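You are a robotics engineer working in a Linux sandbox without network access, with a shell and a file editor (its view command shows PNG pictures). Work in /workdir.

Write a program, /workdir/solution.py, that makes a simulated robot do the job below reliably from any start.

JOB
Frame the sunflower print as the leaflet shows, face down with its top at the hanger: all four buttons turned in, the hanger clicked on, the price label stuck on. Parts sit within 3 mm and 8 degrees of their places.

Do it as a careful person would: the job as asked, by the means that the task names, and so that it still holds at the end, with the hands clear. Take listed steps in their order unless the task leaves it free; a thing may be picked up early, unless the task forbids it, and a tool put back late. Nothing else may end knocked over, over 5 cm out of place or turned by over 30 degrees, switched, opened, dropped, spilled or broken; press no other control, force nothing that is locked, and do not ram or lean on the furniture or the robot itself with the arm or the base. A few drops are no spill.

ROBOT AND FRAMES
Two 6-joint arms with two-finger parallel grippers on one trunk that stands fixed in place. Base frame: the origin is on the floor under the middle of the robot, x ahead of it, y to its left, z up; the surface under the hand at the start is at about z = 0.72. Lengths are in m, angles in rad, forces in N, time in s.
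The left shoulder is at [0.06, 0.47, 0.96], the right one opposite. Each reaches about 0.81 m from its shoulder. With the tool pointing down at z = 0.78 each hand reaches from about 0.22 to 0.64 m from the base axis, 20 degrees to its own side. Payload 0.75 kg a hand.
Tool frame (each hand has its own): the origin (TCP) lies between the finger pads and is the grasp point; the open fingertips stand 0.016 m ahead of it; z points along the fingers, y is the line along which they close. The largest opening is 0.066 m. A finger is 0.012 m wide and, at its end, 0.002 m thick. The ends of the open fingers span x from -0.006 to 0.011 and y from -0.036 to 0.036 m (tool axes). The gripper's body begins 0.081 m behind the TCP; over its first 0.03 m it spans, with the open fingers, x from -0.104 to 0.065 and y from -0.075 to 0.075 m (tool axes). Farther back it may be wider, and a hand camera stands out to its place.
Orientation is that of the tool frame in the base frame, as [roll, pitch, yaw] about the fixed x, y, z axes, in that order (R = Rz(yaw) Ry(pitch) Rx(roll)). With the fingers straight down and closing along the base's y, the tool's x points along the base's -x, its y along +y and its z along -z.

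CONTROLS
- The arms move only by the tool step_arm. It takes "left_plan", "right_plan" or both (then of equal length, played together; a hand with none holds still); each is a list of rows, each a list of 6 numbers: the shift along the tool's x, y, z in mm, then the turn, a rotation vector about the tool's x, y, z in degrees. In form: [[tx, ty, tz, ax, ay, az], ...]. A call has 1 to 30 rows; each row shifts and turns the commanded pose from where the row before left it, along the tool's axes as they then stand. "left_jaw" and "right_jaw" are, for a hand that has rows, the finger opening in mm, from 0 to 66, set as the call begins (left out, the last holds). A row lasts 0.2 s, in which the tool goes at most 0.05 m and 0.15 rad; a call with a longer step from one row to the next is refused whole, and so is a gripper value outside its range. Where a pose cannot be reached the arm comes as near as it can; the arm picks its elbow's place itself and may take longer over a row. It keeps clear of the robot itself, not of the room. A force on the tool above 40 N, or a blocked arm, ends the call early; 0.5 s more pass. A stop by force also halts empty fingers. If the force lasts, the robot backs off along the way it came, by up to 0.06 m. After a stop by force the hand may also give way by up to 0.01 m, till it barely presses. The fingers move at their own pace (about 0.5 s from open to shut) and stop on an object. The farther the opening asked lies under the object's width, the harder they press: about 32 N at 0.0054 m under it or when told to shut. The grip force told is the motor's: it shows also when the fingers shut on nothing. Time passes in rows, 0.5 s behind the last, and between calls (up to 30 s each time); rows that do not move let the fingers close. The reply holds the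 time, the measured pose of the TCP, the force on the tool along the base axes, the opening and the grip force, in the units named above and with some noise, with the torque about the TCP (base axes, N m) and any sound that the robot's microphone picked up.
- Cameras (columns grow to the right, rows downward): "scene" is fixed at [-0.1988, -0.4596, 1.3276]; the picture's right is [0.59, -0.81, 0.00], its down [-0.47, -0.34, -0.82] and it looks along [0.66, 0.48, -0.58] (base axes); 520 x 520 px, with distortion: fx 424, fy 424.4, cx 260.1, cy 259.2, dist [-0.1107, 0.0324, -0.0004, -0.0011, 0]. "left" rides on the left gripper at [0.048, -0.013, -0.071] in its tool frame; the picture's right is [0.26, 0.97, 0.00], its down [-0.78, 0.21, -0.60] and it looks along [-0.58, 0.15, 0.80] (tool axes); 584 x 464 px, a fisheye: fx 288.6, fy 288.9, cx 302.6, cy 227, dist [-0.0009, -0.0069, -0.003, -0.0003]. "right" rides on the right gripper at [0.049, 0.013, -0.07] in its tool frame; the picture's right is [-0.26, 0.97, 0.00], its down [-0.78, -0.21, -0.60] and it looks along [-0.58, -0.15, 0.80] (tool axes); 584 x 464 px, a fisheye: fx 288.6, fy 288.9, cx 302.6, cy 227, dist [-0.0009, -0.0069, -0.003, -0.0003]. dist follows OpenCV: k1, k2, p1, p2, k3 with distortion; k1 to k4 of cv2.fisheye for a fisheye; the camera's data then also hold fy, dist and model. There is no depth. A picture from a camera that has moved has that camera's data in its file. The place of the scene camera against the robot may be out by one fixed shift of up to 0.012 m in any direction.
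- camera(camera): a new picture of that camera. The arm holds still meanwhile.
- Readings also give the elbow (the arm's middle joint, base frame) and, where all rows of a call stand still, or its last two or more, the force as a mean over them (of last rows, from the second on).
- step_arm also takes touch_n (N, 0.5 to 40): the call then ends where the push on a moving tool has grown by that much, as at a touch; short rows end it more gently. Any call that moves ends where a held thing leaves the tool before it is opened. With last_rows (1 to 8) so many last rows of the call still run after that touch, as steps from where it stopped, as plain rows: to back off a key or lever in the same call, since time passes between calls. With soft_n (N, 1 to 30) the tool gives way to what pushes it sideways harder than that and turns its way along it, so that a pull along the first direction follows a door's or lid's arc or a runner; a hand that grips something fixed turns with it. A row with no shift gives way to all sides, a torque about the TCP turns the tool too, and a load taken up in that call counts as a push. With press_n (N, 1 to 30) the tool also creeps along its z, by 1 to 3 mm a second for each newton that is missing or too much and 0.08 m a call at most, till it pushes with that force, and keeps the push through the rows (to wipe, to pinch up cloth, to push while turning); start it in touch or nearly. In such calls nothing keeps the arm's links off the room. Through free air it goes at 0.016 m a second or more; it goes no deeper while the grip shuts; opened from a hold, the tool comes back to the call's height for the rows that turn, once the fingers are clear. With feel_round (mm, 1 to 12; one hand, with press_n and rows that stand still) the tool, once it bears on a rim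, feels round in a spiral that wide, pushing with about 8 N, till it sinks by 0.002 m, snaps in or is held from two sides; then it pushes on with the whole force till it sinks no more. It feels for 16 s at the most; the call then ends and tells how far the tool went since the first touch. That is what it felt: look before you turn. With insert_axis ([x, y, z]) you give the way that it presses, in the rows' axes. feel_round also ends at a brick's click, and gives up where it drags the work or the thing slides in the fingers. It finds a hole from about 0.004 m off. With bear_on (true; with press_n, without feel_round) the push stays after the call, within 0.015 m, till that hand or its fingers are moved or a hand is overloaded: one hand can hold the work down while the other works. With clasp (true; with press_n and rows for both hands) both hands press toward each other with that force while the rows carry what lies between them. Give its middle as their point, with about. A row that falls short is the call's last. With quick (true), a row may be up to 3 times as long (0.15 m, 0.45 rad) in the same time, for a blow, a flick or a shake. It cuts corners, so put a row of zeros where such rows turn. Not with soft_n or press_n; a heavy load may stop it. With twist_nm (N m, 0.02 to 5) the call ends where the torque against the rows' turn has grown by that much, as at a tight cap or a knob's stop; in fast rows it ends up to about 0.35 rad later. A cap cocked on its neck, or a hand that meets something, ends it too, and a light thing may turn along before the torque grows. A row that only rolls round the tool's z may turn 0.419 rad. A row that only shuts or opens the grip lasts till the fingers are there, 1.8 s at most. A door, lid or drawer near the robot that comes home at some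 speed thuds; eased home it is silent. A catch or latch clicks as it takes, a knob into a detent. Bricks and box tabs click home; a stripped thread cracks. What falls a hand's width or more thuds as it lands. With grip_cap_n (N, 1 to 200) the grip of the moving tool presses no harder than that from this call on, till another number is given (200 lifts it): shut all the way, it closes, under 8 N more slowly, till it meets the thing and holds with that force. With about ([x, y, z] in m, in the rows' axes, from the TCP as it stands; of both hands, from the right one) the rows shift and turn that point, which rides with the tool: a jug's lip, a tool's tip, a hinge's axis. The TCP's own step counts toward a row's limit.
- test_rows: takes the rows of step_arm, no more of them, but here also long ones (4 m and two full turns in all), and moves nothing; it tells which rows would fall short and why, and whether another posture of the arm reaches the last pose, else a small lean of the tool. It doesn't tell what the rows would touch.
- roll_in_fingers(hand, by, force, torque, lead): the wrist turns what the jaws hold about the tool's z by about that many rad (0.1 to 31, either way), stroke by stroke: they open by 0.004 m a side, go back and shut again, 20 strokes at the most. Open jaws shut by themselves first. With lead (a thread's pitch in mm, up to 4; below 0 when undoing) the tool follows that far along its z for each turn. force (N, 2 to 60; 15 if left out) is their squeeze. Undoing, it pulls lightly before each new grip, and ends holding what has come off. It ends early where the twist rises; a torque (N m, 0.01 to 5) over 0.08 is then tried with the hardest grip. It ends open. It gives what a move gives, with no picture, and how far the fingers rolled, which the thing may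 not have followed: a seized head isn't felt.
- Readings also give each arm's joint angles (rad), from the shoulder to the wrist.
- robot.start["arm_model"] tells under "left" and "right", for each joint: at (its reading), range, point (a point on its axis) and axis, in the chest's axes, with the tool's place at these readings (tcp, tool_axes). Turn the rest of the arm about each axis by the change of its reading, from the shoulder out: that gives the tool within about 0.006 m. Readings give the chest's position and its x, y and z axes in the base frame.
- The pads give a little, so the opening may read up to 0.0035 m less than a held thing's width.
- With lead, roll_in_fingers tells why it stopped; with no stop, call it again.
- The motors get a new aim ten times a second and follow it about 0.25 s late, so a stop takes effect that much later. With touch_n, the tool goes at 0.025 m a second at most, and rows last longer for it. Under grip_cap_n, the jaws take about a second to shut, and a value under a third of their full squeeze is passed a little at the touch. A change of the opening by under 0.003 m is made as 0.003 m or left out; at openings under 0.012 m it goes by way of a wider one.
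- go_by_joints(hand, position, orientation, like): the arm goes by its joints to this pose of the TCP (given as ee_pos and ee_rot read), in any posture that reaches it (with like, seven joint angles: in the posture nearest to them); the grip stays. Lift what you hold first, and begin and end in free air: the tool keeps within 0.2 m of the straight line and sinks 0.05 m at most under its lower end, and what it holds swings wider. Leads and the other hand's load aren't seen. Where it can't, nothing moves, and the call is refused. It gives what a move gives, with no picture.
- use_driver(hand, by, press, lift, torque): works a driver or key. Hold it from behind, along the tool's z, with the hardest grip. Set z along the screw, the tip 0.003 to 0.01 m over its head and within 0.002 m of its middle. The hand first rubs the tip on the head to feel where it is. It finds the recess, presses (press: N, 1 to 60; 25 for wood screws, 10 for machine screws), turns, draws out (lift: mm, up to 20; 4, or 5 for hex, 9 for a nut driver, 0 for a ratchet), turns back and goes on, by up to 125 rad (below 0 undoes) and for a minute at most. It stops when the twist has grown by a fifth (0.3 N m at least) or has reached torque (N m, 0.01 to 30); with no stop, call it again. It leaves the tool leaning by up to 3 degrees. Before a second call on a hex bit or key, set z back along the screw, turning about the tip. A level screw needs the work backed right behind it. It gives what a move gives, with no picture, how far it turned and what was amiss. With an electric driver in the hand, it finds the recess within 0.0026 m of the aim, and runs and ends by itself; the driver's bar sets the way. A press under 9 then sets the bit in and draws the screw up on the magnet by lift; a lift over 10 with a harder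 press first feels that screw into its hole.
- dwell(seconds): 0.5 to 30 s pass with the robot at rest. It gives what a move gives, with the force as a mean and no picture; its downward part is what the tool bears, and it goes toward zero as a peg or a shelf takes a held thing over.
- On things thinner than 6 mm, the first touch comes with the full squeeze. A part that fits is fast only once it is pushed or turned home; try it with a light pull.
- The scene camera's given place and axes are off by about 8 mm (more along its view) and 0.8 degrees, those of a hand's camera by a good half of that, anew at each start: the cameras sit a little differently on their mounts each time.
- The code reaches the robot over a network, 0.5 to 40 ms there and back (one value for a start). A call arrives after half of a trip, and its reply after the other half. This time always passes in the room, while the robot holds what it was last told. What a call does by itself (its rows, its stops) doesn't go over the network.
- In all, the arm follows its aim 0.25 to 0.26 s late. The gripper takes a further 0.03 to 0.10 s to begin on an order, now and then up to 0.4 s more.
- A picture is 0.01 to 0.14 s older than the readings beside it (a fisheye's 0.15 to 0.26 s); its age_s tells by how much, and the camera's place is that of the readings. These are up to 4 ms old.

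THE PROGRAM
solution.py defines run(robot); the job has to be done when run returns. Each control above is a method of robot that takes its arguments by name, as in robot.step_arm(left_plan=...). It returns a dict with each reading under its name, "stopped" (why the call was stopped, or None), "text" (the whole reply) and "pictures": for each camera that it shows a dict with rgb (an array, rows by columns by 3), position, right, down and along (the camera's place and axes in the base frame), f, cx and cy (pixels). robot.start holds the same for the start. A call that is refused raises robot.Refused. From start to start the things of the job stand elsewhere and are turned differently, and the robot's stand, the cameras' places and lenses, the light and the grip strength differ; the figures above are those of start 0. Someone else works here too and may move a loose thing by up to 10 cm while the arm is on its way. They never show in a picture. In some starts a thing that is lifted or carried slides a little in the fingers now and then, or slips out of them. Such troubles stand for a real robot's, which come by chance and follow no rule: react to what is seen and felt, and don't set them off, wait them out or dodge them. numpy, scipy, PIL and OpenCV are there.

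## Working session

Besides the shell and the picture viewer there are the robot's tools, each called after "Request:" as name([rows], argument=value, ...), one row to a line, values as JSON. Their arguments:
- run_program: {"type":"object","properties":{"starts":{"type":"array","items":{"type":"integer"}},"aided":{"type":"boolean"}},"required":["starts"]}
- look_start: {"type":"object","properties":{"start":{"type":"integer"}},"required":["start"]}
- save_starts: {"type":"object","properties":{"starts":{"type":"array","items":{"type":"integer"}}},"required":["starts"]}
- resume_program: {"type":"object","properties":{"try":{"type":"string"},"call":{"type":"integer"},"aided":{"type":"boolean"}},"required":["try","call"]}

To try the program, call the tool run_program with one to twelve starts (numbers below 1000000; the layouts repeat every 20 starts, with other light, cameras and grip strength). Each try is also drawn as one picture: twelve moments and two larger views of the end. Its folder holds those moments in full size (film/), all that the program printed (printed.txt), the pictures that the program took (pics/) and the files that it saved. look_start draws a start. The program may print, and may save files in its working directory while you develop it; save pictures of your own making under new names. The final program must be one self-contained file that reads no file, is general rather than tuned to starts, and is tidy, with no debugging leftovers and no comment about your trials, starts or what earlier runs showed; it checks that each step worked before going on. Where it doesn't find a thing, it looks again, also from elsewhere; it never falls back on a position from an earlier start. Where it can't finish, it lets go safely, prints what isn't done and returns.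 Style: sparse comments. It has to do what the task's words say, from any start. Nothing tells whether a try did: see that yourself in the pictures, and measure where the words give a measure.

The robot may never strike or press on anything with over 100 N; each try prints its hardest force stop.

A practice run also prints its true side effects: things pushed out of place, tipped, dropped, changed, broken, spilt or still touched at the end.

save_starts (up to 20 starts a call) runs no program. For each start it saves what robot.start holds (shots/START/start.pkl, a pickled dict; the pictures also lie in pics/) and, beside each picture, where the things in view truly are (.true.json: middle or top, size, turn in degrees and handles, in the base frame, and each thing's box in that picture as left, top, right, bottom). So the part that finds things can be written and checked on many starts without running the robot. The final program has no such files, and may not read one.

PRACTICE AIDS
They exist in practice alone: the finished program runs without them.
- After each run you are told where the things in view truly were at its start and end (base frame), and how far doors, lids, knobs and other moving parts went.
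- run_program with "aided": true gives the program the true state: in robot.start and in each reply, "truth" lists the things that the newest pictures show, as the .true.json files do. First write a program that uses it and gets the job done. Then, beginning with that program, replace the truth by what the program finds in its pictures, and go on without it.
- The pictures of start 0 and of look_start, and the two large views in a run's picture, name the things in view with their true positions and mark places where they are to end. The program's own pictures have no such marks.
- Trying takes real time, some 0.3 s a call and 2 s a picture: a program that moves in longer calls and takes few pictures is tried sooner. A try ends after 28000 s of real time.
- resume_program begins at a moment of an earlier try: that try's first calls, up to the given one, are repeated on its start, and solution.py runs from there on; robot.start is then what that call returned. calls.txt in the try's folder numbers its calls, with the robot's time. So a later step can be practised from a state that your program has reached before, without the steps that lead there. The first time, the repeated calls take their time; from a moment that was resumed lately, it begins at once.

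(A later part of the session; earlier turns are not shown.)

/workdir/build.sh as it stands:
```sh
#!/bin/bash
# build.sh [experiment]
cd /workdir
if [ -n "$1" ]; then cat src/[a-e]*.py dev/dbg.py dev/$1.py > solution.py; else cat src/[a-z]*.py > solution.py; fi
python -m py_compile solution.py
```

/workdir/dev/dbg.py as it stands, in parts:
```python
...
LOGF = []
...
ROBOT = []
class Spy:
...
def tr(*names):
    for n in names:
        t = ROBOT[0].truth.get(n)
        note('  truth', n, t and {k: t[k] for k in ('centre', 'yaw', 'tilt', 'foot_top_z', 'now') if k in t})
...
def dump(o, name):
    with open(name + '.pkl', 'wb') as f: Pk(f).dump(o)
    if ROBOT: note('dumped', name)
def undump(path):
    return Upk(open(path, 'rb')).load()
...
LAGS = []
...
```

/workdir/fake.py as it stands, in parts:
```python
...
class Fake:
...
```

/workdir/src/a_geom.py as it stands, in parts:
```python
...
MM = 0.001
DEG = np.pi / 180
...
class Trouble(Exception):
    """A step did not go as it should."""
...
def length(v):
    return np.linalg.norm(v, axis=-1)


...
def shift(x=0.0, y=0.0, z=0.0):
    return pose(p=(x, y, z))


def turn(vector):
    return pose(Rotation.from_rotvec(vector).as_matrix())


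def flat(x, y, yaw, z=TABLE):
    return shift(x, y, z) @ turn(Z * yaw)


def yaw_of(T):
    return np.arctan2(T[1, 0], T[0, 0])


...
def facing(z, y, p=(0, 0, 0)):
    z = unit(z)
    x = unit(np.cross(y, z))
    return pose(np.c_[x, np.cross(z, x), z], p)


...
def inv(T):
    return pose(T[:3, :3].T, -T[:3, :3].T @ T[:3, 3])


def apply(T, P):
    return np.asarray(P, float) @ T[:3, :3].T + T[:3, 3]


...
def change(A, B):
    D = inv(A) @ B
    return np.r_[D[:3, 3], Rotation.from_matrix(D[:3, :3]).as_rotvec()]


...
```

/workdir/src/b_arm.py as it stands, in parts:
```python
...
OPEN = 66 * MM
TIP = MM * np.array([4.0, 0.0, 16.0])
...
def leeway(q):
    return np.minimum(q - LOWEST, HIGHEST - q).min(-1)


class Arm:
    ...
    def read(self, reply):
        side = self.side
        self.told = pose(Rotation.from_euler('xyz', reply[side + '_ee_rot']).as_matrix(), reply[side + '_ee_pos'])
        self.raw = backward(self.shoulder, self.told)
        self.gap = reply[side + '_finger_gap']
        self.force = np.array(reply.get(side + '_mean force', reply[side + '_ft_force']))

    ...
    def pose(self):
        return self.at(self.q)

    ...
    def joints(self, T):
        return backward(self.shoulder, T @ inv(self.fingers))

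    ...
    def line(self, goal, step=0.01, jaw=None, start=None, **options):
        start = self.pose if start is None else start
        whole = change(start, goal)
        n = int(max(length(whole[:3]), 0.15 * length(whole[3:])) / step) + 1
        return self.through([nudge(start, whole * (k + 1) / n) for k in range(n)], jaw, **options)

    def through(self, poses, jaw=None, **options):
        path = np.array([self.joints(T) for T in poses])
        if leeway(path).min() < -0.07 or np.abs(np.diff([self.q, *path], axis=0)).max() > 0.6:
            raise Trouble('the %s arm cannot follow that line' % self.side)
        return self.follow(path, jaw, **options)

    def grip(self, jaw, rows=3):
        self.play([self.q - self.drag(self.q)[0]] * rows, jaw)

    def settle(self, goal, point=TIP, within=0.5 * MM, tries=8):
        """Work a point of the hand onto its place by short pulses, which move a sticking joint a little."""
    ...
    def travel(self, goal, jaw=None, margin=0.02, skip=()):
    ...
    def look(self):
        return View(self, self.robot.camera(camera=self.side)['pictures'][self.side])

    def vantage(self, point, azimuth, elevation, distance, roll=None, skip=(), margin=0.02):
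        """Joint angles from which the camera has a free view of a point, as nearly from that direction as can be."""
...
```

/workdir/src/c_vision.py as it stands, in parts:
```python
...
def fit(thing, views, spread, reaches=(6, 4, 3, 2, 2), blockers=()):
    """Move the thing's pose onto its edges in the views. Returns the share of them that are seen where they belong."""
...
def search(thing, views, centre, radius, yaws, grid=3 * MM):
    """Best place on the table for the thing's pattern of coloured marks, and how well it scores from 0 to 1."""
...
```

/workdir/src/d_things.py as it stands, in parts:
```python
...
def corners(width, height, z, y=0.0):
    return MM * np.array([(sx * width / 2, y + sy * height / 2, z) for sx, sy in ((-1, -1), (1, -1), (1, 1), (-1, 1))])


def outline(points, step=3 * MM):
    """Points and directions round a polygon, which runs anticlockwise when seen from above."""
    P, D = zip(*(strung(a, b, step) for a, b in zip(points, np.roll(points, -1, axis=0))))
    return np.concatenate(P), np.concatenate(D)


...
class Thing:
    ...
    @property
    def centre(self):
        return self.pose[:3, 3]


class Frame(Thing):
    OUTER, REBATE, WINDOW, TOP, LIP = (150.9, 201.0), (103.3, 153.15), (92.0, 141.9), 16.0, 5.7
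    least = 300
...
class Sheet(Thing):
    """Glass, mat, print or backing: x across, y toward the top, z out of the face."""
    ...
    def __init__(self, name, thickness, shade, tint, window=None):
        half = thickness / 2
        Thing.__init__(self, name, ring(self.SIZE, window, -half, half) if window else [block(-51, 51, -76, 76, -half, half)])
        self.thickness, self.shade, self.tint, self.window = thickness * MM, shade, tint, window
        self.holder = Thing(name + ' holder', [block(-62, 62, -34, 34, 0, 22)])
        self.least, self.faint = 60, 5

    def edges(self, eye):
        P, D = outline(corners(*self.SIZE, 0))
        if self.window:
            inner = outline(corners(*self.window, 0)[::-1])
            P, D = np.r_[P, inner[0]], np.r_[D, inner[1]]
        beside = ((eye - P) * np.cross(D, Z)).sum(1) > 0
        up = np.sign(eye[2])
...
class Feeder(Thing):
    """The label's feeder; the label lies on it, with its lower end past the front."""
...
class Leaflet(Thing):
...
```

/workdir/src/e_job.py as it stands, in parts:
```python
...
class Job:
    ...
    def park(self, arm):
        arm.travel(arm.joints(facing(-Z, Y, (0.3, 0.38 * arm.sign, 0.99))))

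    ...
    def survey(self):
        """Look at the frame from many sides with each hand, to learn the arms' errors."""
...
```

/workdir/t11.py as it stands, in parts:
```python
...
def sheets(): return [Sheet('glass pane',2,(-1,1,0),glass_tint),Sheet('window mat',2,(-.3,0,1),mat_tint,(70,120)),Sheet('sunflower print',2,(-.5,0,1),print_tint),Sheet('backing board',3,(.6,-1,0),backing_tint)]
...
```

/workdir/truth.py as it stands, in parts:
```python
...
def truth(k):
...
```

```bash
cd /workdir && cat src/e_job.py dev/dbg.py dev/s3.py dev/s4.py lib.py fake.py t11.py
```

```text
# ---------------------------------------------------------------- the job

MIDDLE = np.array([0.43, 0.0, TABLE])
LOOSE = np.repeat([0.02, 0.1], 3)
SLIDING = np.array([0.02, 0.02, 0.3 * MM, 2 * MM, 2 * MM, 0.2])


class Job:
    def __init__(self, robot):
        self.frame = Frame()
        self.unseen = Thing('unseen part of the table', [block(150, 900, -600, 600, 0, 165),
                                                        block(620, 900, -330, 350, 0, 275)], flat(0, 0, 0))
        self.things = [self.frame, self.unseen]
        self.left, self.right = self.arms = [Arm(robot, side, self.things) for side in ('left', 'right')]
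        self.left.other, self.right.other = self.right, self.left
        self.sightings, self.places = [], []

    def park(self, arm):
        arm.travel(arm.joints(facing(-Z, Y, (0.3, 0.38 * arm.sign, 0.99))))

    def sight_frame(self, view, radius, yaws):
        """Measure the frame from one view, for the calibration."""
        frame = self.frame
        score, guess = search(frame, [view], frame.centre, radius, yaws, 4 * MM)
        fits = []
        for half in (0, np.pi)[:1 + (np.ptp(yaws) > np.pi)]:
            frame.pose = guess @ turn(Z * half)
            fits.append((fit(frame, [view], LOOSE, (12, 8, 5, 3, 2, 1.5)), frame.pose, frame.firmness))
        share, frame.pose, frame.firmness = max(fits, key=lambda option: option[0])
        note('sight', view.arm.side, score, [round(f[0], 2) for f in fits], frame.centre)
        if score < 0.5 or share < 0.65 or not view.sees(view.project(apply(frame.pose, frame.PLATE))).any():
            return False
        self.sightings.append((view.arm, view.raw, max(len(self.places) - 1, 0), inv(view.pose) @ frame.pose,
                               frame.firmness))
        return True

    def recalibrate(self):
        self.places, errors = calibrate(self.arms, self.sightings, self.places)
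        self.frame.pose = self.places[-1]
        note('calibrated', errors.round(1))

    def survey(self):
        """Look at the frame from many sides with each hand, to learn the arms' errors."""
        frame, views = self.frame, []
        frame.pose = flat(*MIDDLE[:2], 0)
        for arm in self.arms:
            arm.sync()
        self.park(self.right)
        for arm in self.arms:
            own, good = [], 0
            for side, rise, roll in ((140, 65, 1), (95, 55, 2.4), (90, 75, 0), (175, 55, 0.8), (150, 75, -1),
                                     (120, 60, 1.5), (160, 60, 0), (110, 70, 0.5)):
                arm.travel(arm.vantage(frame.centre, side * DEG * arm.sign, rise * DEG, 0.28, -roll * arm.sign), OPEN)
                own.append(arm.look())
                yaws = yaw_of(frame.pose) + np.arange(-8, 9, 4) * DEG if good else np.arange(0, 360, 5) * DEG
                before = frame.pose
                if self.sight_frame(own[-1], 0.06 if good else 0.18, yaws):
                    good += 1
                    self.places = self.places or [flat(*frame.centre[:2], yaw_of(frame.pose))]
                    self.recalibrate()
                else:
                    frame.pose = before
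                if good == 5:
                    break
            if good < 3:
                raise Trouble('the frame was not found')
            arm.outline, share = finger_mount(arm, own)
            note('fingers', share, change(arm.lens, arm.outline) / MM)
            self.recalibrate()
            for x, y, side, rise in ((0.5, 0.32, 175, 50), (0.55, 0.3, 140, 55), (0.34, 0.25, 170, 80)):
                arm.travel(arm.vantage(np.array([x, y * arm.sign, 0.76]), side * DEG * arm.sign, rise * DEG, 0.3))
                own.append(arm.look())
            self.park(arm)
            views += own
        for view in views:
            view.place()
        frame.known = True
        return views

    def move_frame(self, goal):
        """Take the frame by a side rail and slide it to the goal."""
        frame, options = self.frame, []
        for arm, x, y, lean, half in itertools.product(self.arms, (-63.5, 63.5), (-48, 48), (0, -20, 20), (1, -1)):
            hold = facing(heading(np.pi / 2, (lean - 90) * DEG), X * half, MM * np.array([x, y, 7.5])) @ shift(*-TIP)
            poses = [shift(z=h) @ T @ hold for T, h in ((frame.pose, 0.06), (frame.pose, 0), (goal, 0), (goal, 0.06))]
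            options.append((arm.ease(poses, [frame], 0.045, margin=0.004) - abs(lean) / 200, arm, poses))
        ease, arm, (above, hold, there, away) = max(options, key=lambda option: option[0])
        note('move frame', arm.side, ease)
        arm.travel(arm.joints(above), 0.045)
        arm.line(shift(z=0.022) @ hold)
        note(arm.settle(shift(z=0.022) @ hold, within=MM) / MM)
        arm.line(hold, 0.006)
        note(arm.settle(hold, within=MM) / MM)
        arm.grip(0.015)
        note(arm.gap)
        arm.line(shift(z=2 * MM) @ there, free=False)
        note(change(arm.pose, there) / MM)
        arm.grip(0.045)
        arm.line(away)
        frame.pose = goal


# ---- development only
import pickle, time
np.set_printoptions(precision=4, suppress=True, linewidth=170)
LOGF = []
def note(*a):
    t = ' '.join('%.3f' % x if isinstance(x, (float, np.floating)) else str(x) for x in a)
    LOGF.append(t)
    if ROBOT: ROBOT[0].flush(t)
    else: print(t)
ROBOT = []
class Spy:
    def __init__(s, robot):
        s.r = robot; s.start = robot.start; s.Refused = robot.Refused; s.calls = 0; s.truth = {}; s.last = robot.start; s.t = robot.start.get('time', 0); s.take(robot.start)
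        s.f = open('notes.txt', 'w'); ROBOT[:] = [s]
    def flush(s, t): s.f.write('[%d %.0fs] %s\n' % (s.calls, s.t, t)); s.f.flush()
    def take(s, r):
        s.t = r.get('time', s.t)
        for th in r.get('truth') or []:
            n = th['name']
            s.truth[n + (str(np.round(th['centre'], 1)) if n == 'sheet holder' else '')] = th
    def __getattr__(s, n):
        f = getattr(s.r, n)
        def g(*a, **k):
            r = f(*a, **k); s.calls += 1; s.take(r)
            if n != 'camera': s.last = r
            if r.get('stopped'): s.flush('STOPPED ' + str(r['stopped'])[:150])
            if 'sound' in r.get('text', ''): s.flush('SOUND ' + r['text'][r['text'].index('sound'):][:100])
            return r
        return g
def tr(*names):
    for n in names:
        t = ROBOT[0].truth.get(n)
        note('  truth', n, t and {k: t[k] for k in ('centre', 'yaw', 'tilt', 'foot_top_z', 'now') if k in t})
class Pk(pickle.Pickler):
    def persistent_id(s, o):
        if isinstance(o, Spy): return 'robot'
        if isinstance(o, type) and globals().get(o.__name__) is o and o.__module__ == Spy.__module__: return 'c:' + o.__name__
    def reducer_override(s, o):
        if globals().get(type(o).__name__) is type(o) and type(o).__module__ == Spy.__module__:
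            d = dict(o.__dict__)
            if isinstance(o, View): d['rgb'] = d['rgb'].astype(np.float16)
            import copyreg
            return copyreg._reconstructor, (type(o), object, None), d
        return NotImplemented
class Upk(pickle.Unpickler):
    def persistent_load(s, p): return (ROBOT[0] if ROBOT else None) if p == 'robot' else globals()[p[2:]]
def dump(o, name):
    with open(name + '.pkl', 'wb') as f: Pk(f).dump(o)
    if ROBOT: note('dumped', name)
def undump(path):
    return Upk(open(path, 'rb')).load()
def fix(views):
    for v in views: v.rgb = v.rgb.astype(np.float32)
    return views
LAGS = []
_play = Arm.play
def play(self, aims, jaw=None, **o):
    q0 = self.q; r = _play(self, aims, jaw, **o)
    LAGS.append((self.side, q0, np.array(aims), self.q, self.force)); return r
Arm.play = play
NAMES={'glass':'glass pane','mat':'window mat','print':'sunflower print','backing':'backing board'}
def truth_things(job, T):
    for n,t in NAMES.items():
        if t in T: job.things.append(Thing(n,[block(-51,51,-2,2,0,160),block(-62,62,-34,34,0,22)],flat(*T[t]['centre'][:2],T[t]['yaw']*DEG)))
    t=T['label feeder']; job.things.append(Thing('feeder',[block(-60,60,-85,59,0,76)],flat(*t['centre'][:2],t['yaw']*DEG)))
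    job.unseen.bulk=job.unseen.bulk[1:]
def run(robot):
    robot = Spy(robot); job = Job(robot)
    try:
        views = job.survey()
        note(job.frame.centre, yaw_of(job.frame.pose) / DEG); tr('picture frame')
        dump((job, views, robot.truth), 'survey')
        truth_things(job, robot.truth)
        arm=job.left; rng=np.random.default_rng(0); T=facing((1,0,-.55),Z,(.38,0,.85)); arm.travel(arm.joints(T))
        for k in range(6):
            G=shift(*rng.normal(size=3)*.004)@T; c=robot.calls; e=arm.settle(G,(0,0,.14)); note('settle',e/MM,robot.calls-c,change(arm.pose,G)[3:]/MM)
        job.park(arm)
        job.move_frame(flat(0.42,0,-90*DEG))
        job.left.look(); tr('picture frame')
    finally:
        dump(LAGS, 'lags')
def run(robot):
    robot = Spy(robot); job = Job(robot)
    for a in job.arms: a.sync()
    arm=job.left; T=facing((1,0,-.55),Z,(.38,0,.98)); arm.travel(arm.joints(T))
    def go(tag,aims):
        q=arm.q; arm.play(aims); note(tag,' '.join('%6.1f'%x for x in (arm.q-q0)/MM),' raw',' '.join('%4.0f'%x for x in (np.delete(robot.last['left_joint angles'],2)*[-1,1,1,-1,1,-1]-q0)/MM))
    q0=arm.q; base=q0-arm.drag(q0)[0]; E=np.eye(6)*MM
    for k in range(5): go('still   ',[base])
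    go('still5s ',[base]*25)
    for j,a in [(0,6),(1,32),(2,13),(3,6),(4,6),(5,6)]:
        for s in (1,1,-1,-1):
            go('p%d %4d '%(j+1,s*a),[base+s*a*E[j],base]); go('   still',[base])
    for j,a in [(1,16),(2,5)]:
        for s in (1,-1): go('hold%d %d'%(j+1,s*a),[base+s*a*E[j]]*15+[base])
import glob
for _f in sorted(glob.glob('/workdir/src/[a-e]*.py'))+['/workdir/dev/dbg.py']: exec(compile(open(_f).read(),_f,'exec'))
from tile import tile
def show(ims,cols=1,out='/workdir/v/a.png',scale=1,labels=None): tile([np.ascontiguousarray(np.clip(i,0,255).astype(np.uint8)[...,::-1]) if i.ndim==3 else np.clip(i,0,255).astype(np.uint8) for i in ims],cols,out,scale,labels)
def big(v,k=1): return cv2.resize(np.clip(v.rgb,0,255).astype(np.uint8),None,fx=k,fy=k,interpolation=cv2.INTER_CUBIC)
def draw(im,uv,col=(255,0,0),k=1):
    for u,v in uv:
        if np.isfinite(u) and abs(u)<3000 and abs(v)<3000: cv2.circle(im,(int(round(((u+.5)*k-.5)*8)),int(round(((v+.5)*k-.5)*8))),5,col,-1,cv2.LINE_AA,3)
    return im
def over(v,things,k=2,crop=True,pad=25):
    im=big(v,k); U=[]
    for t,col in zip(things,[(255,0,0),(0,0,255),(0,255,0),(255,0,255),(0,255,255)]*3):
        eye=apply(inv(t.pose),v.pose[:3,3]); P=t.edges(eye)[0]; P=P[~shadowed(P,eye,t.solids)]; uv=v.project(apply(t.pose,P)); U.append(uv); draw(im,uv[v.sees(uv)],col,k)
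    if crop:
        U=np.concatenate(U); a=np.maximum((U.min(0)-pad)*k,0).astype(int); b=((U.max(0)+pad)*k).astype(int); im=im[a[1]:b[1],a[0]:b[0]]
    return im
def last(k=None,n=1):
    r=sorted(glob.glob('/workdir/runs/*_start%s'%('*' if k is None else k))); return r[-n]
from lib import *
class Fake:
    class Refused(Exception): pass
    def __init__(s,k):
        s.start=pickle.load(open(f'/workdir/shots/{k}/start.pkl','rb')); s.T={n:pose(Rotation.from_euler('xyz',s.start[n+'_ee_rot']).as_matrix(),s.start[n+'_ee_pos']) for n in ('left','right')}; s.rows=0; s.gap={'left':.066,'right':.066}
    def reply(s):
        r={'stopped':None,'text':''}
        for n,T in s.T.items(): r.update({n+'_ee_pos':T[:3,3],n+'_ee_rot':Rotation.from_matrix(T[:3,:3]).as_euler('xyz'),n+'_finger_gap':s.gap[n],n+'_ft_force':[0,0,0]})
        return r
    def go_by_joints(s,**k): return s.reply()
    def step_arm(s,**k):
        for n in s.T:
            for row in k.get(n+'_plan',[]): s.T[n]=nudge(s.T[n],np.array(row)*np.repeat([MM,DEG],3)); s.rows+=1
            if n+'_jaw' in k: s.gap[n]=k[n+'_jaw']*MM
        return s.reply()
from lib import *
import sys
runs=['011_start6','011_start9','011_start14','011_start15','009_start0']
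def sheets(): return [Sheet('glass pane',2,(-1,1,0),glass_tint),Sheet('window mat',2,(-.3,0,1),mat_tint,(70,120)),Sheet('sunflower print',2,(-.5,0,1),print_tint),Sheet('backing board',3,(.6,-1,0),backing_tint)]
ims=[]
for run in runs:
    job,views,T=undump(f'runs/{run}/survey.pkl'); fix(views); t0=time.time()
    for th,n in [(s,s.name) for s in sheets()]+[(Feeder(),'label feeder'),(Leaflet(),'framing leaflet')]:
        sc,P=search(th,views,(.52,0),(.3,.5),np.arange(-150,-29,6)*DEG,5*MM)
        t=T.get(n); s='%s %.2f '%(n[:5],sc)
        if isinstance(th,Sheet):
            th.pose=P@th.UPRIGHT; th.holder.pose=P; vs=[v for v in views if length(v.pose[:3,3]-th.centre)<.4 and abs(unit(v.pose[:3,3]-th.centre)@th.pose[:3,2])>.3]
            sh=fit(th,vs,[.01,.001,.01,.02,.1,.005],(10,6,4,3,2),[th.holder]); P2=th.pose@inv(th.UPRIGHT); s+='%d %.2f '%(len(vs),sh)+str((np.r_[th.centre-t['centre'],wrap(yaw_of(P2)-t['yaw']*DEG)/DEG*MM]/MM).round(1))
            if run in runs[:3]: ims.append(over(min(vs,key=lambda v:length(v.pose[:3,3]-th.centre)),[th],2)[:400,:450])
        if t: s+=str((np.r_[P[:2,3]-t['centre'][:2],wrap(yaw_of(P)-t['yaw']*DEG)/DEG*MM]/MM).round())
        else: s+=str(P[:2,3])+str(yaw_of(P)/DEG)
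        print(s,end=' | ')
    print('%.1f'%(time.time()-t0))
show(ims,4)
```

View /workdir/start0/pics/000_scene.png

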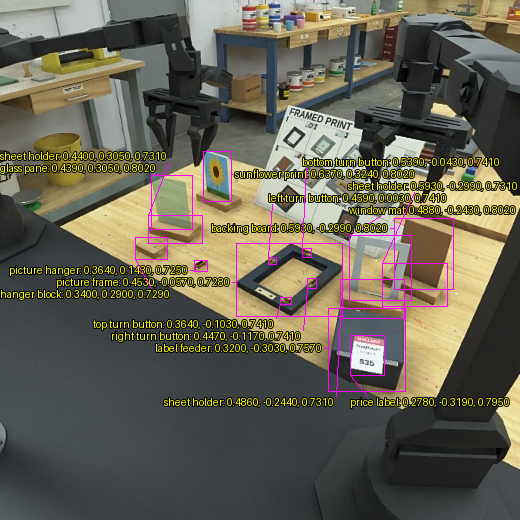

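```bash
cd /workdir && cat truth.py && cat runs/011_start6/printed.txt | head -50; cat runs/011_start6/notes.txt | tail -20; ls runs runs/011_start6; python - <<'E'
import json
d=json.load(open('shots/0/pics/000_scene.true.json')) if __import__('os').path.exists('shots/0/pics/000_scene.true.json') else None
import glob
print(glob.glob('shots/0/**',recursive=True))
print(json.dumps(d)[:5000])
E
```

```text
import json,glob
def truth(k):
    d={}
    for c in ['scene','left','right']:
        try: t=json.load(open(f'shots/{k}/pics/000_{c}.true.json'))
        except: continue
        for th in t['things']:
            n=th['name']
            if n=='sheet holder': n+=str(th['centre'])
            d.setdefault(n,th)
    return d
[33 89s] sight right 0.869 [np.float64(0.92)] [ 0.4492 -0.0829  0.7202]
[33 89s] calibrated [1.  1.2 1.2 1.7 1.8 1.2 1.1 0.7 1.5 1.2 0.5]
[33 89s] fingers 1.000 [ 0.8606  2.7769  2.0384 -0.6298 -1.6299  3.161 ]
[33 89s] calibrated [1.  1.2 1.2 1.7 1.8 1.1 1.3 0.8 1.7 1.2 0.6 1.3]
[40 107s] [ 0.4486 -0.0819  0.72  ] -28.512
[40 107s]   truth picture frame {'centre': [0.445, -0.083, 0.728], 'yaw': -29.0, 'tilt': 0, 'foot_top_z': [0.72, 0.736]}
[40 107s] dumped survey
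[49 122s] settle 0.997 8 [-1.1799 -2.6816  5.179 ]
[55 127s] settle 0.494 6 [-3.2326 -0.8416 -0.1893]
[62 134s] settle 0.289 7 [ 0.7833 -2.2124  0.8576]
[68 139s] settle 0.406 6 [-3.0526  1.474   2.6241]
[76 147s] settle 1.660 8 [-4.2898  0.1358 -9.5558]
[84 154s] settle 0.680 8 [0.2461 1.3436 2.8458]
[85 161s] move frame right 0.294
[94 175s] 0.756
[103 184s] 2.415
[104 185s] 0.024
[105 190s] [-1.5302  0.3541  0.9205 -2.4664 -4.1708  1.6956]
[108 193s]   truth picture frame {'centre': [0.417, 0.0, 0.728], 'yaw': -90.0, 'tilt': 0, 'foot_top_z': [0.72, 0.736]}
[108 193s] dumped lags
runs:
002_start3
003_start13
004_start13
005_start13
006_start13
007_start13
008_start13
009_start0
009_start6
010_start0
010_start13
010_start27
011_start14
011_start15
011_start6
011_start9
012_start9

runs/011_start6:
calls.txt
film
film.png
lags.pkl
notes.txt
pics
printed.txt
solution.py
survey.pkl
['shots/0/', 'shots/0/start.pkl', 'shots/0/pics', 'shots/0/pics/000_scene.png', 'shots/0/pics/000_left.json', 'shots/0/pics/000_left.png', 'shots/0/pics/000_scene.json', 'shots/0/pics/000_scene.true.json', 'shots/0/pics/000_right.true.json', 'shots/0/pics/000_right.png', 'shots/0/pics/000_left.true.json', 'shots/0/pics/000_right.json']
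{"time_s": 0.0, "things": [{"name": "picture frame", "centre": [0.453, -0.057, 0.728], "size": [0.151, 0.201, 0.016], "yaw": -94.0, "tilt": 0, "foot_top_z": [0.72, 0.736], "box": [236, 243, 342, 316]}, {"name": "glass pane", "centre": [0.439, 0.305, 0.802], "size": [0.102, 0.152, 0.002], "yaw": -77.0, "tilt": 89, "foot_top_z": [0.726, 0.878], "box": [151, 175, 192, 229]}, {"name": "window mat", "centre": [0.488, -0.243, 0.802], "size": [0.102, 0.152, 0.002], "yaw": -73.0, "tilt": 91, "foot_top_z": [0.726, 0.878], "box": [349, 235, 411, 300]}, {"name": "sunflower print", "centre": [0.637, 0.324, 0.802], "size": [0.102, 0.152, 0.002], "yaw": -94.0, "tilt": 89, "foot_top_z": [0.726, 0.878], "box": [203, 151, 231, 201]}, {"name": "backing board", "centre": [0.593, -0.299, 0.802], "size": [0.102, 0.152, 0.003], "yaw": -93.0, "tilt": 90, "foot_top_z": [0.726, 0.878], "box": [394, 218, 453, 289]}, {"name": "price label", "centre": [0.278, -0.319, 0.795], "size": [0.05, 0.075, 0.0], "yaw": -69.0, "tilt": 0, "foot_top_z": [0.795, 0.796], "box": [350, 335, 384, 375]}, {"name": "picture hanger", "centre": [0.364, 0.143, 0.725], "size": [0.04, 0.01, 0.017], "yaw": 173.0, "tilt": 90, "foot_top_z": [0.72, 0.73], "box": [194, 260, 207, 271]}, {"name": "label feeder", "centre": [0.32, -0.303, 0.757], "size": [0.12, 0.118, 0.075], "yaw": -69.0, "tilt": 0, "foot_top_z": [0.72, 0.795], "box": [328, 308, 405, 391]}, {"name": "left turn button", "centre": [0.459, 0.003, 0.741], "handles": [[0.457, 0.004, 0.744]], "moves": "turns", "axis": [0.0, 0.0, 1.0], "pivot": [0.468, 0.003, 0.736], "now": 0.0, "shut_open": [0.0, 90.0], "box": [268, 257, 276, 264]}, {"name": "top turn button", "centre": [0.364, -0.103, 0.741], "handles": [[0.364, -0.105, 0.744]], "moves": "turns", "axis": [0.0, 0.0, 1.0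], "pivot": [0.364, -0.094, 0.736], "now": 0.0, "shut_open": [0.0, 90.0], "box": [280, 297, 291, 304]}, {"name": "sheet holder", "centre": [0.486, -0.244, 0.731], "size": [0.124, 0.068, 0.022], "yaw": -73.0, "tilt": 0, "foot_top_z": [0.72, 0.742], "box": [340, 279, 404, 318]}, {"name": "right turn button", "centre": [0.447, -0.117, 0.741], "handles": [[0.449, -0.118, 0.744]], "moves": "turns", "axis": [0.0, 0.0, 1.0], "pivot": [0.437, -0.117, 0.736], "now": 0.0, "shut_open": [0.0, 90.0], "box": [307, 278, 316, 288]}, {"name": "hanger block", "centre": [0.34, 0.29, 0.729], "size": [0.07, 0.044, 0.018], "yaw": -90.0, "tilt": 0, "foot_top_z": [0.72, 0.738], "box": [135, 237, 167, 259]}, {"name": "sheet holder", "centre": [0.593, -0.299, 0.731], "size": [0.124, 0.068, 0.022], "yaw": -93.0, "tilt": 0, "foot_top_z": [0.72, 0.742], "box": [382, 263, 447, 306]}, {"name": "bottom turn button", "centre": [0.539, -0.043, 0.741], "handles": [[0.54, -0.04, 0.744]], "moves": "turns", "axis": [0.0, 0.0, 1.0], "pivot": [0.539, -0.052, 0.736], "now": 0.0, "shut_open": [0.0, 90.0], "box": [302, 248, 311, 257]}, {"name": "sheet holder", "centre": [0.44, 0.305, 0.731], "size": [0.124, 0.068, 0.022], "yaw": -77.0, "tilt": 0, "foot_top_z": [0.72, 0.742], "box": [148, 215, 202, 243]}]}
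```

```bash
cd /workdir && cat devlib.py tile.py; ls runs/004_start13 runs/004_start13/pics v; cat dev/e2.py
```

```text
exec(open('/workdir/dev/base.py').read()); exec(open('/workdir/dev/cam.py').read())
from tile import tile
def show(ims,cols=1,out='v/a.png',scale=1,labels=None): tile([np.ascontiguousarray(i[...,::-1]) if i.ndim==3 else i for i in ims],cols,out,scale,labels)
exec(open('/workdir/dev/edge.py').read())
from scipy.optimize import least_squares
def TT(r,n): return pose(Rot.from_euler('xyz',r[n+'_ee_rot']).as_matrix(),r[n+'_ee_pos'])
def draw(im,uv,col=(255,0,0),scale=1):
    for u,v in uv:
        if np.isfinite(u) and abs(u)<5000 and abs(v)<5000: cv2.circle(im,(int(round(((u+.5)*scale-.5)*8)),int(round(((v+.5)*scale-.5)*8))),6,col,-1,cv2.LINE_AA,3)
    return im
import sys,cv2,numpy as np
def tile(ims,cols,out,scale=1,labels=None):
    ims=[cv2.imread(i) if isinstance(i,str) else i for i in ims]
    ims=[cv2.resize(i,None,fx=scale,fy=scale,interpolation=cv2.INTER_CUBIC if scale>1 else cv2.INTER_AREA) for i in ims]
    h=max(i.shape[0] for i in ims);w=max(i.shape[1] for i in ims)
    rows=(len(ims)+cols-1)//cols
    o=np.zeros((rows*h,cols*w,3),np.uint8)
    for k,i in enumerate(ims):
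        if i.ndim==2:i=cv2.cvtColor(i,cv2.COLOR_GRAY2BGR)
        i=i.copy()
        if labels: cv2.putText(i,str(labels[k]),(3,14),0,0.5,(0,0,255),1)
        o[k//cols*h:k//cols*h+i.shape[0],k%cols*w:k%cols*w+i.shape[1]]=i
    cv2.imwrite(out,o)
if __name__=='__main__':
    tile(sys.argv[4:],int(sys.argv[2]),sys.argv[1],float(sys.argv[3]),[s.split('/')[-1] for s in sys.argv[4:]])
runs/004_start13:
calls.txt
film
film.png
log.pkl
pics
printed.txt
solution.py

runs/004_start13/pics:
000_left.json
000_left.png
000_right.json
000_right.png
000_scene.json
000_scene.png
003_left.json
003_left.png
006_left.json
006_left.png
008_left.json
008_left.png
012_right.json
012_right.png
014_right.json
014_right.png
016_right.json
016_right.png
021_right.json
021_right.png
026_left.json
026_left.png
029_left.json
029_left.png
032_left.json
032_left.png
034_left.json
034_left.png
038_left.json
038_left.png
040_left.json
040_left.png

v:
a.png
b.png
c.png
def aim(arm,C,eye,target,up):
    z=unit(np.array(target)-eye); 
    Tc=frame_zy(z,up,eye)
    return Tc@inv(C)
def run(robot):
    L=Arm(robot,'left'); R=Arm(robot,'right')
    tr={t['name']:t for t in robot.start['truth']}
    f=np.array(tr['picture frame']['centre'])
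    rng=np.random.default_rng(1)
    H=[]
    for A,B,sg in [(L,R,1),(R,L,-1)]:
        B.joint(frame_zx([0,0,-1],[-1,0,0],[0.3,-0.35*sg,1.05]))
        C=cam_in_tool(A)
        n=0
        while n<14:
            eye=f+[rng.uniform(-0.15,0.08),rng.uniform(-0.06,0.12)*sg,rng.uniform(0.2,0.27)]
            a=rng.uniform(-np.pi,np.pi)
            T=aim(A,C,eye,f,[np.cos(a),np.sin(a),0])
            T=T@pose(C[:3,:3]@Rx(-0.25)@C[:3,:3].T)
            q=A.near(T)
            if q is None or abs(q[4])<0.25 or abs(q[3])>2.2 or T[2,3]<0.83: continue
            q0=A.near(A.cmd)
            P=[fk(A.S,q0+(q-q0)*s) for s in np.linspace(0,1,15)]
            if min(p[2,3] for p in P)<0.83 or max(p[0,3] for p in P)>0.52 or min(p[1,3]*sg for p in P)<-0.2: continue
            A.joint(T); A.play([T]*2); A.look('err'); n+=1
        A.joint(frame_zx([0,0,-1],[-1,0,0],[0.38,0.1*sg,0.95]))
        for g in [66,44,22,10,0]:
            A.play([A.cmd]*5,jaw=g); A.look('gap')
        A.play([A.cmd]*4,jaw=66)
        if sg==1:
          for j in range(6):
            q=A.near(A.cmd)
            for d in [1]*8+[-1]*10+[1]*2:
                q[j]+=d*0.005
                A.play([fk(A.S,q)]); H.append((j,q.copy(),A.q.copy(),A.T.copy(),A.F.copy()))
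        A.joint(frame_zx([0,0,-1],[-1,0,0],[0.3,0.35*sg,1.05]))
    pickle.dump(H,open('hyst.pkl','wb'))
    save()
```

```bash
cd /workdir && python tile.py v/a.png 4 0.75 runs/004_start13/pics/0{03,06,08,26,29,32,34,38}_left.png runs/004_start13/pics/040_left.png runs/004_start13/pics/0{12,14,16}_right.png
```

```text
(no output)
```

View /workdir/v/a.png

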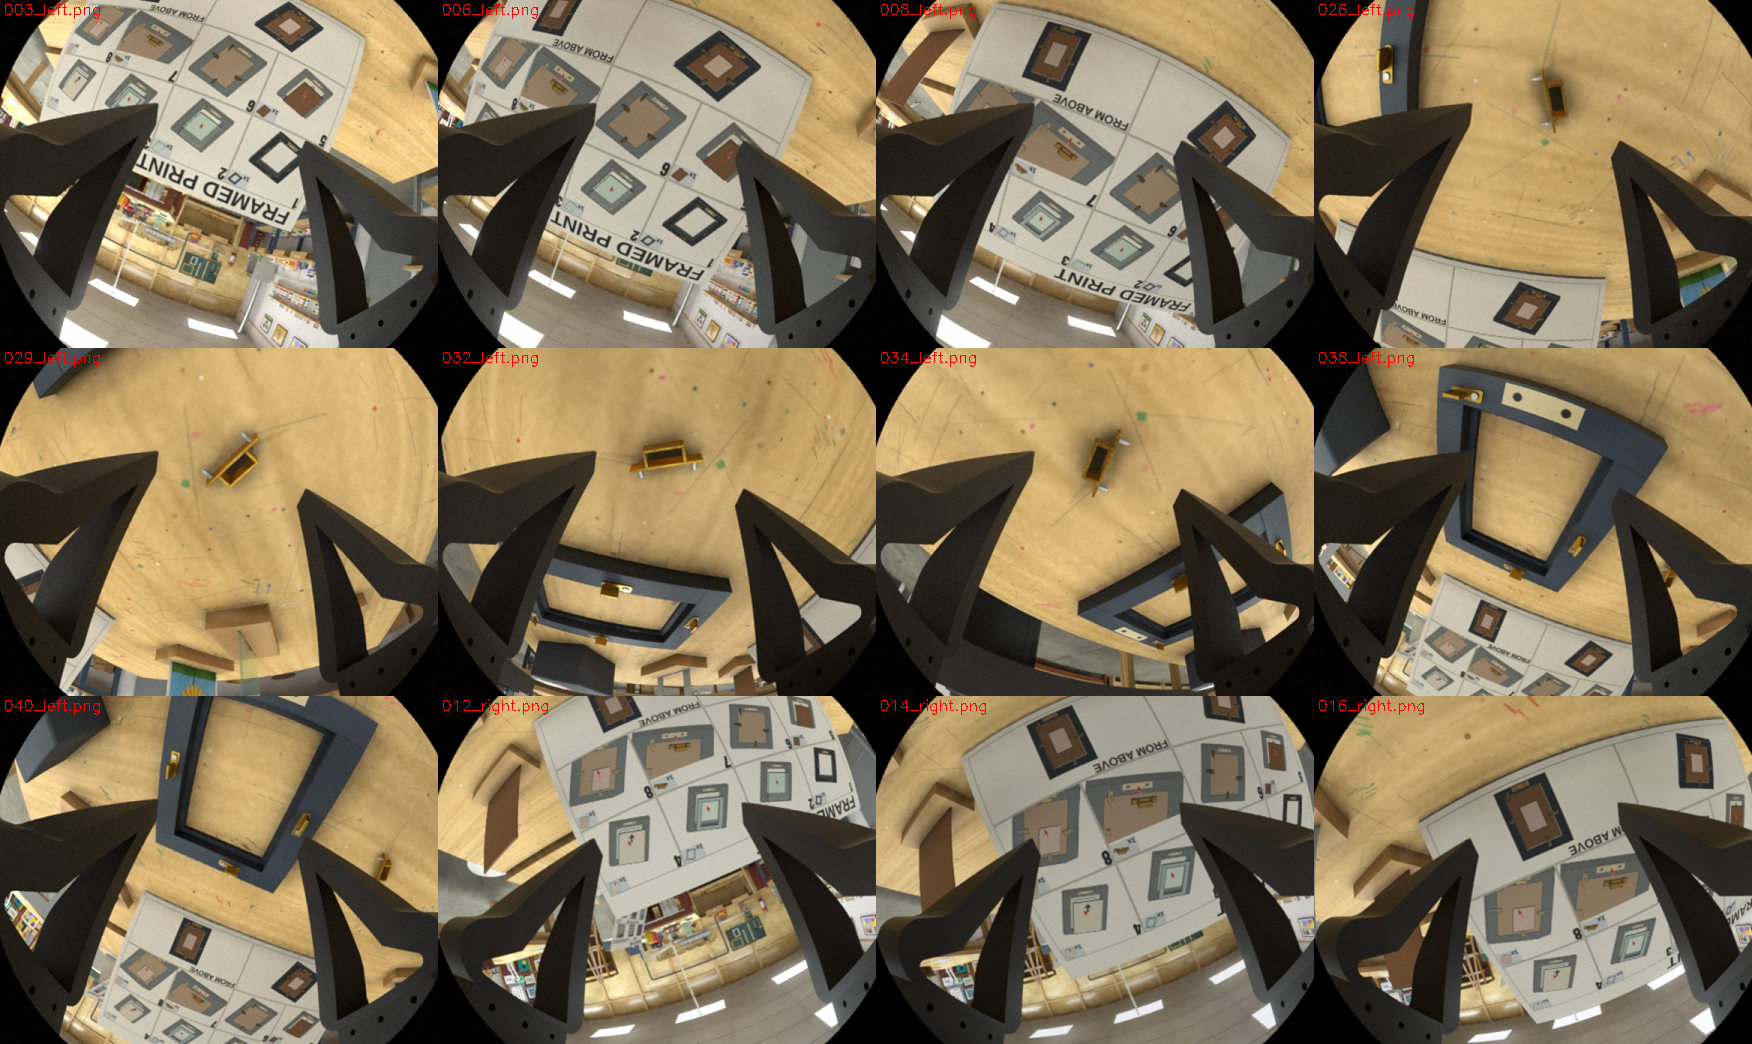

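```bash
cd /workdir && sed -i 's/src\/\[a-e\]/src\/[a-y]/' build.sh lib.py && python - <<'E'
import re
s=open('src/d_things.py').read()
s=s.replace("""        self.least, self.faint = 60, 5

    def edges(self, eye):
        P, D = outline(corners(*self.SIZE, 0))""","""        self.least, self.faint = 60, 5

    def stand(self, T):
        self.pose, self.holder.pose = T @ self.UPRIGHT, T
        self.known = self.holder.known = True

    def edges(self, eye):
        P, D = outline(corners(*self.SIZE, 0))""")
s=s.replace("""    def centre(self):
        return self.pose[:3, 3]
""","""    def centre(self):
        return self.pose[:3, 3]

    def stand(self, T):
        self.pose, self.known = T, True
""")
open('src/d_things.py','w').write(s)
s=open('src/e_job.py').read()
s=s.replace("""        self.things = [self.frame, self.unseen]
""","""        self.sheets = [Sheet('glass pane', 2, (-1, 1, 0), glass_tint),
                       Sheet('window mat', 2, (-0.3, 0, 1), mat_tint, (68, 116)),
                       Sheet('sunflower print', 2, (-0.5, 0, 1), print_tint),
                       Sheet('backing board', 3, (0.6, -1, 0), backing_tint)]
        self.feeder, self.leaflet = Feeder(), Leaflet()
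        self.things = [self.frame, self.unseen, self.feeder, self.leaflet, *self.sheets]
        self.things += [sheet.holder for sheet in self.sheets]
""")
s=s.replace("""    def move_frame(""","""    def take_stock(self, views):
        for thing in (*self.sheets, self.feeder, self.leaflet):
            score, T = search(thing, views, (0.52, 0), (0.3, 0.5), FACING, 5 * MM)
            note('stock', thing.name, score, T[:2, 3], yaw_of(T) / DEG)
            thing.stand(T)
        self.unseen.known = False

    def move_frame(""")
s=s.replace("LOOSE =","FACING = np.arange(-150, -29, 6) * DEG\nLOOSE =")
open('src/e_job.py','w').write(s)
E
cat > src/f_sheets.py <<'E'


# ---------------------------------------------------------------- the four sheets

SLOPE = 30 * DEG
BITE = 10 * MM


def about(point, vector):
    return shift(*point) @ turn(vector) @ shift(*-np.asarray(point))


def seat_height(frame):
    return frame.LIP * MM + sum(sheet.thickness for sheet in frame.filled)


def laying(frame, sheet, side=1, offset=(0, 0, 0), slope=SLOPE, roll=0.0):
    """The sheet's pose on the frame, raised about its far corner on that side from where it is to lie."""
    z = seat_height(frame)
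    corner = np.array([51 * MM * side, 76 * MM, z])
    return (shift(*offset) @ about(corner, Y * roll * side) @ about(corner, -X * slope)
            @ shift(z=z + sheet.thickness / 2) @ turn(X * np.pi))


def find_sheet(job, sheet, arm):
    for rise, distance in ((40, 0.2), (50, 0.28), (60, 0.36)):
        front = sheet.pose[:3, 2]
        arm.travel(arm.vantage(sheet.centre, np.arctan2(front[1], front[0]), rise * DEG, distance), OPEN)
        view = arm.look()
        before = sheet.holder.pose
        score, T = search(sheet, [view], sheet.centre, 0.12, FACING, 4 * MM)
        sheet.stand(T)
        share = fit(sheet, [view], [0.02, 0.006, 0.02, 0.03, 0.15, 0.02], (12, 8, 5, 3, 2), [sheet.holder])
        note('find', sheet.name, score, share, sheet.centre, yaw_of(sheet.pose) / DEG)
        keep(view, [sheet])
        if score > 0.2 and share > 0.6:
            foot = apply(sheet.pose, -82 * MM * Y)
            sheet.holder.pose = flat(*foot[:2], yaw_of(sheet.pose))
            return
        sheet.stand(before)
    raise Trouble('the %s was not found' % sheet.name)


def plan_grasp(job, sheet):
    """An arm and its way to the sheet's top edge. A sheet too far off is first tipped toward the robot, holder and all."""
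    heel = MM * np.array([0, -82, 34])
    options = []
    for arm, skew, half, tip in itertools.product(job.arms, (0, 15, -15, 30, -30), (1, -1), range(0, 33, 4)):
        hold = shift(y=76 * MM - BITE) @ turn(Z * skew * DEG) @ facing(-Y, Z * half) @ shift(-TIP[0])
        held = sheet.pose @ about(heel, X * tip * DEG) @ hold
        lifted = shift(*(0.035 * (held @ inv(hold))[:3, 1])) @ held
        if min(leeway(arm.joints(T)) for T in (held, lifted)) < 0.03:
            continue
        for lean in range(0, 50, 4):
            arc = [sheet.pose @ about(heel, X * tip * DEG * s) @ about(76 * MM * Y, X * lean * DEG * (1 - s)) @ hold
                   for s in np.linspace(0, 1, tip // 2 + 2)]
            way = [arc[0] @ shift(z=-0.05)] + arc + [lifted]
            if (tip or not lean) and min(leeway(arm.joints(T)) for T in way) > 0.03:
                options.append((tip + abs(skew) / 4, arm, hold, way))
                break
    rated = []
    for cost, arm, hold, way in sorted(options, key=lambda option: option[0])[:16]:
        frame = job.frame
        lay = [frame.pose @ laying(frame, sheet, offset=Z * h) @ hold for h in (0.03, 0)]
        ease = min(arm.ease([way[0], way[1], way[-2], way[-1]], [sheet], 0.04), arm.ease(lay, [frame, sheet], 0.02))
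        if ease > 0:
            rated.append((cost - 10 * ease, cost, arm, hold, way))
    if not rated:
        raise Trouble('the %s is out of reach' % sheet.name)
    note('plan', [(round(r[0], 1), r[1], r[2].side) for r in rated[:5]])
    return min(rated, key=lambda option: option[0])[2:]


def take_sheet(job, sheet):
    find_sheet(job, sheet, job.left if sheet.centre[1] > 0 else job.right)
    arm, hold, (above, first, *arc, lifted) = plan_grasp(job, sheet)
    arm.travel(arm.joints(above), 0.04, 0.012)
    note('above', arm.settle(above, within=1.5 * MM) / MM)
    keep(arm.look(), [sheet])
    arm.line(first)
    if len(arc) > 1:
        arm.through([first] * 3 + arc, 0.016)
        keep(arm.look(), [sheet])
    note('at', arm.settle(arc[-1], within=1.5 * MM, tries=4) / MM)
    arm.grip(0)
    note('gap', arm.gap / MM, change(arc[-1], arm.pose) / MM)
    arm.line(lifted, 0.005, free=False)
    note('gap', arm.gap / MM)
    arm.load = (sheet, inv(hold))
    sheet.known = False
    keep(arm.look(), [sheet])
    return arm


def watch(job, arm):
    """Measure frame and held sheet in one picture from the other hand."""
    frame, (sheet, grip) = job.frame, arm.load
    view = arm.other.look()
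    sheet.pose = arm.pose @ grip
    shares = (fit(frame, [view], np.repeat([0.01, 0.03], 3), (10, 6, 4, 3, 2, 1.5), [sheet]),
              fit(sheet, [view], np.repeat([0.01, 0.05], 3), (14, 10, 6, 4, 3, 2, 1.5), [frame]))
    arm.load = (sheet, inv(arm.pose) @ sheet.pose)
    note('watch', np.array(shares), change(grip, arm.load[1]) / MM,
         '\n     far corners', (apply(inv(frame.pose) @ sheet.pose, corners(102, 152, sheet.thickness / 2 / MM)[:2]) / MM).round(1).tolist(),
         'frame', frame.centre / MM, yaw_of(frame.pose) / DEG)
    keep(view, [frame, sheet])
    return min(shares)
E
cat >> dev/dbg.py <<'E'
import copy
KEPT = []
def keep(view, things):
    v = copy.copy(view); v.arm = None
    KEPT.append((v, [copy.copy(t) for t in things], len(LOGF)))
    for t in KEPT[-1][1]:
        if hasattr(t, 'filled'): t.filled = list(t.filled)
def checkpoint(job, name):
    dump((job, ROBOT[0].calls, ROBOT[0].truth), name)
def restore(path):
    job, ROBOT[0].calls, ROBOT[0].truth = undump(path); return job
def experiment(body):
    def run(robot):
        robot = Spy(robot)
        try: body(robot)
        finally: dump(KEPT, 'kept'); dump(LAGS, 'lags')
    return run
E
python - <<'E'
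s=open('/workdir/dev/dbg.py').read()
s=s.replace("        if isinstance(o, type) and globals()","        if isinstance(o, (type, type(note))) and globals()")
open('/workdir/dev/dbg.py','w').write(s)
E
cat > dev/s5.py <<'E'
@experiment
def run(robot):
    job = Job(robot)
    job.take_stock(job.survey())
    job.move_frame(flat(0.42, 0, -90 * DEG))
    for a in job.arms: job.park(a)
    checkpoint(job, 'squared')
    frame = job.frame
    sheet = job.sheets[0]
    arm = take_sheet(job, sheet); tr(sheet.name)
    hover = frame.pose @ laying(frame, sheet, offset=Z * 0.035) @ inv(arm.load[1])
    arm.travel(arm.joints(hover))
    sheet.pose = arm.pose @ arm.load[1]; sheet.known = True
    w = arm.other
    w.travel(w.vantage(apply(frame.pose, (0, 0.04, 0.02)), 70 * DEG * w.sign, 68 * DEG, 0.2, margin=0.03))
    watch(job, arm); tr(sheet.name, 'picture frame')
    keep(arm.look(), [frame, sheet])
    checkpoint(job, 'hover')
E
cat > t12.py <<'E'
from lib import *
from fake import Fake
from truth import truth
import sys
for k in range(20):
    job=Job(Fake(k)); T=truth(k); job.unseen.known=False
    job.frame.stand(flat(.42,0,-90*DEG))
    for a in job.arms: a.raw=a.joints(facing(-Z, Y, (0.3, 0.38 * a.sign, 0.99)))
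    for s in job.sheets:
        if s.name in T: s.stand(flat(*T[s.name]['centre'][:2],T[s.name]['yaw']*DEG))
    out=[]
    note=lambda *a:None
    import lib; lib.note=note
    for s in job.sheets:
        if not s.known: out.append('?'); continue
        try:
            t0=time.time(); arm,hold,way=plan_grasp(job,s)
            tip=np.degrees(length(change(s.pose@hold,way[-2])[3:])); lean=np.degrees(length(change(s.pose@hold,way[1])[3:]))
            out.append('%s skew%3.0f h%2.0f tip%2.0f lean%2.0f'%(arm.side[0],np.degrees(np.arcsin(hold[0,2])),hold[2,1],tip,lean))
        except Trouble as e: out.append('FAIL')
        s.known=False
    print(k,' | '.join(out),'%.1f'%(time.time()-t0))
E
python t12.py
```

```text
0 l skew  0 h 1 tip 0 lean 0 | r skew  0 h-1 tip 0 lean 0 | l skew  0 h-1 tip 4 lean 8 | r skew  0 h-1 tip 0 lean 0 0.3
1 l skew  0 h 1 tip 0 lean 0 | r skew  0 h-1 tip 0 lean 0 | l skew  0 h 1 tip 0 lean 0 | r skew  0 h-1 tip 0 lean 0 0.2
2 l skew  0 h 1 tip 0 lean 0 | r skew  0 h-1 tip 0 lean 0 | l skew  0 h 1 tip 0 lean 0 | r skew  0 h-1 tip 0 lean 0 0.2
3 l skew  0 h 1 tip 0 lean 0 | r skew  0 h-1 tip 0 lean 0 | l skew  0 h 1 tip 0 lean 0 | r skew  0 h-1 tip 0 lean 0 0.3
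4 l skew  0 h 1 tip 0 lean 0 | r skew  0 h-1 tip 0 lean 0 | l skew  0 h 1 tip 0 lean 0 | r skew  0 h 1 tip 8 lean12 0.4
5 l skew  0 h 1 tip 0 lean 0 | r skew  0 h-1 tip 0 lean 0 | l skew  0 h 1 tip 0 lean 0 | r skew  0 h-1 tip 0 lean 0 0.3
6 l skew  0 h 1 tip 0 lean 0 | r skew  0 h-1 tip 0 lean 0 | l skew  0 h 1 tip 0 lean 0 | r skew  0 h-1 tip 0 lean 0 0.2
7 l skew  0 h 1 tip 0 lean 0 | r skew  0 h-1 tip 0 lean 0 | l skew  0 h-1 tip 4 lean 4 | r skew  0 h-1 tip20 lean36 0.5
8 l skew  0 h 1 tip 0 lean 0 | r skew  0 h-1 tip 0 lean 0 | l skew  0 h 1 tip 8 lean12 | r skew  0 h-1 tip 0 lean 0 0.3
9 l skew  0 h 1 tip 0 lean 0 | r skew  0 h-1 tip 0 lean 0 | l skew  0 h 1 tip 0 lean 0 | r skew-30 h-1 tip 4 lean 4 0.4
10 l skew  0 h 1 tip 0 lean 0 | r skew  0 h-1 tip 0 lean 0 | l skew  0 h 1 tip 0 lean 0 | r skew  0 h 1 tip 0 lean 0 0.2
11 l skew  0 h 1 tip 0 lean 0 | r skew  0 h-1 tip 0 lean 0 | l skew  0 h 1 tip 0 lean 0 | r skew  0 h 1 tip 8 lean12 0.4
12 l skew  0 h 1 tip 0 lean 0 | r skew  0 h-1 tip 0 lean 0 | l skew  0 h 1 tip 0 lean 0 | r skew  0 h 1 tip16 lean24 0.6
13 l skew  0 h 1 tip 0 lean 0 | r skew  0 h-1 tip 0 lean 0 | l skew  0 h 1 tip 0 lean 0 | r skew  0 h-1 tip12 lean20 0.5
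14 l skew  0 h 1 tip 0 lean 0 | r skew  0 h-1 tip 0 lean 0 | l skew 15 h 1 tip 8 lean12 | r skew-15 h-1 tip16 lean28 0.5
15 l skew  0 h 1 tip 0 lean 0 | r skew  0 h-1 tip 0 lean 0 | l skew  0 h 1 tip 0 lean 0 | r skew  0 h 1 tip20 lean32 0.6
16 l skew  0 h 1 tip 0 lean 0 | r skew  0 h-1 tip 0 lean 0 | l skew  0 h 1 tip 0 lean 0 | r skew  0 h 1 tip 4 lean 4 0.3
17 l skew  0 h 1 tip 0 lean 0 | r skew  0 h-1 tip 0 lean 0 | l skew  0 h 1 tip 0 lean 0 | r skew-30 h-1 tip 0 lean 0 0.3
18 l skew  0 h 1 tip 0 lean 0 | r skew  0 h-1 tip 0 lean 0 | l skew  0 h 1 tip 0 lean 0 | r skew  0 h-1 tip 0 lean 0 0.2
19 l skew  0 h 1 tip 0 lean 0 | r skew  0 h-1 tip 0 lean 0 | l skew  0 h 1 tip 0 lean 0 | r skew-30 h-1 tip 0 lean 0 0.3
```

```bash
cd /workdir && ./build.sh s5
```

```text
(no output)
```

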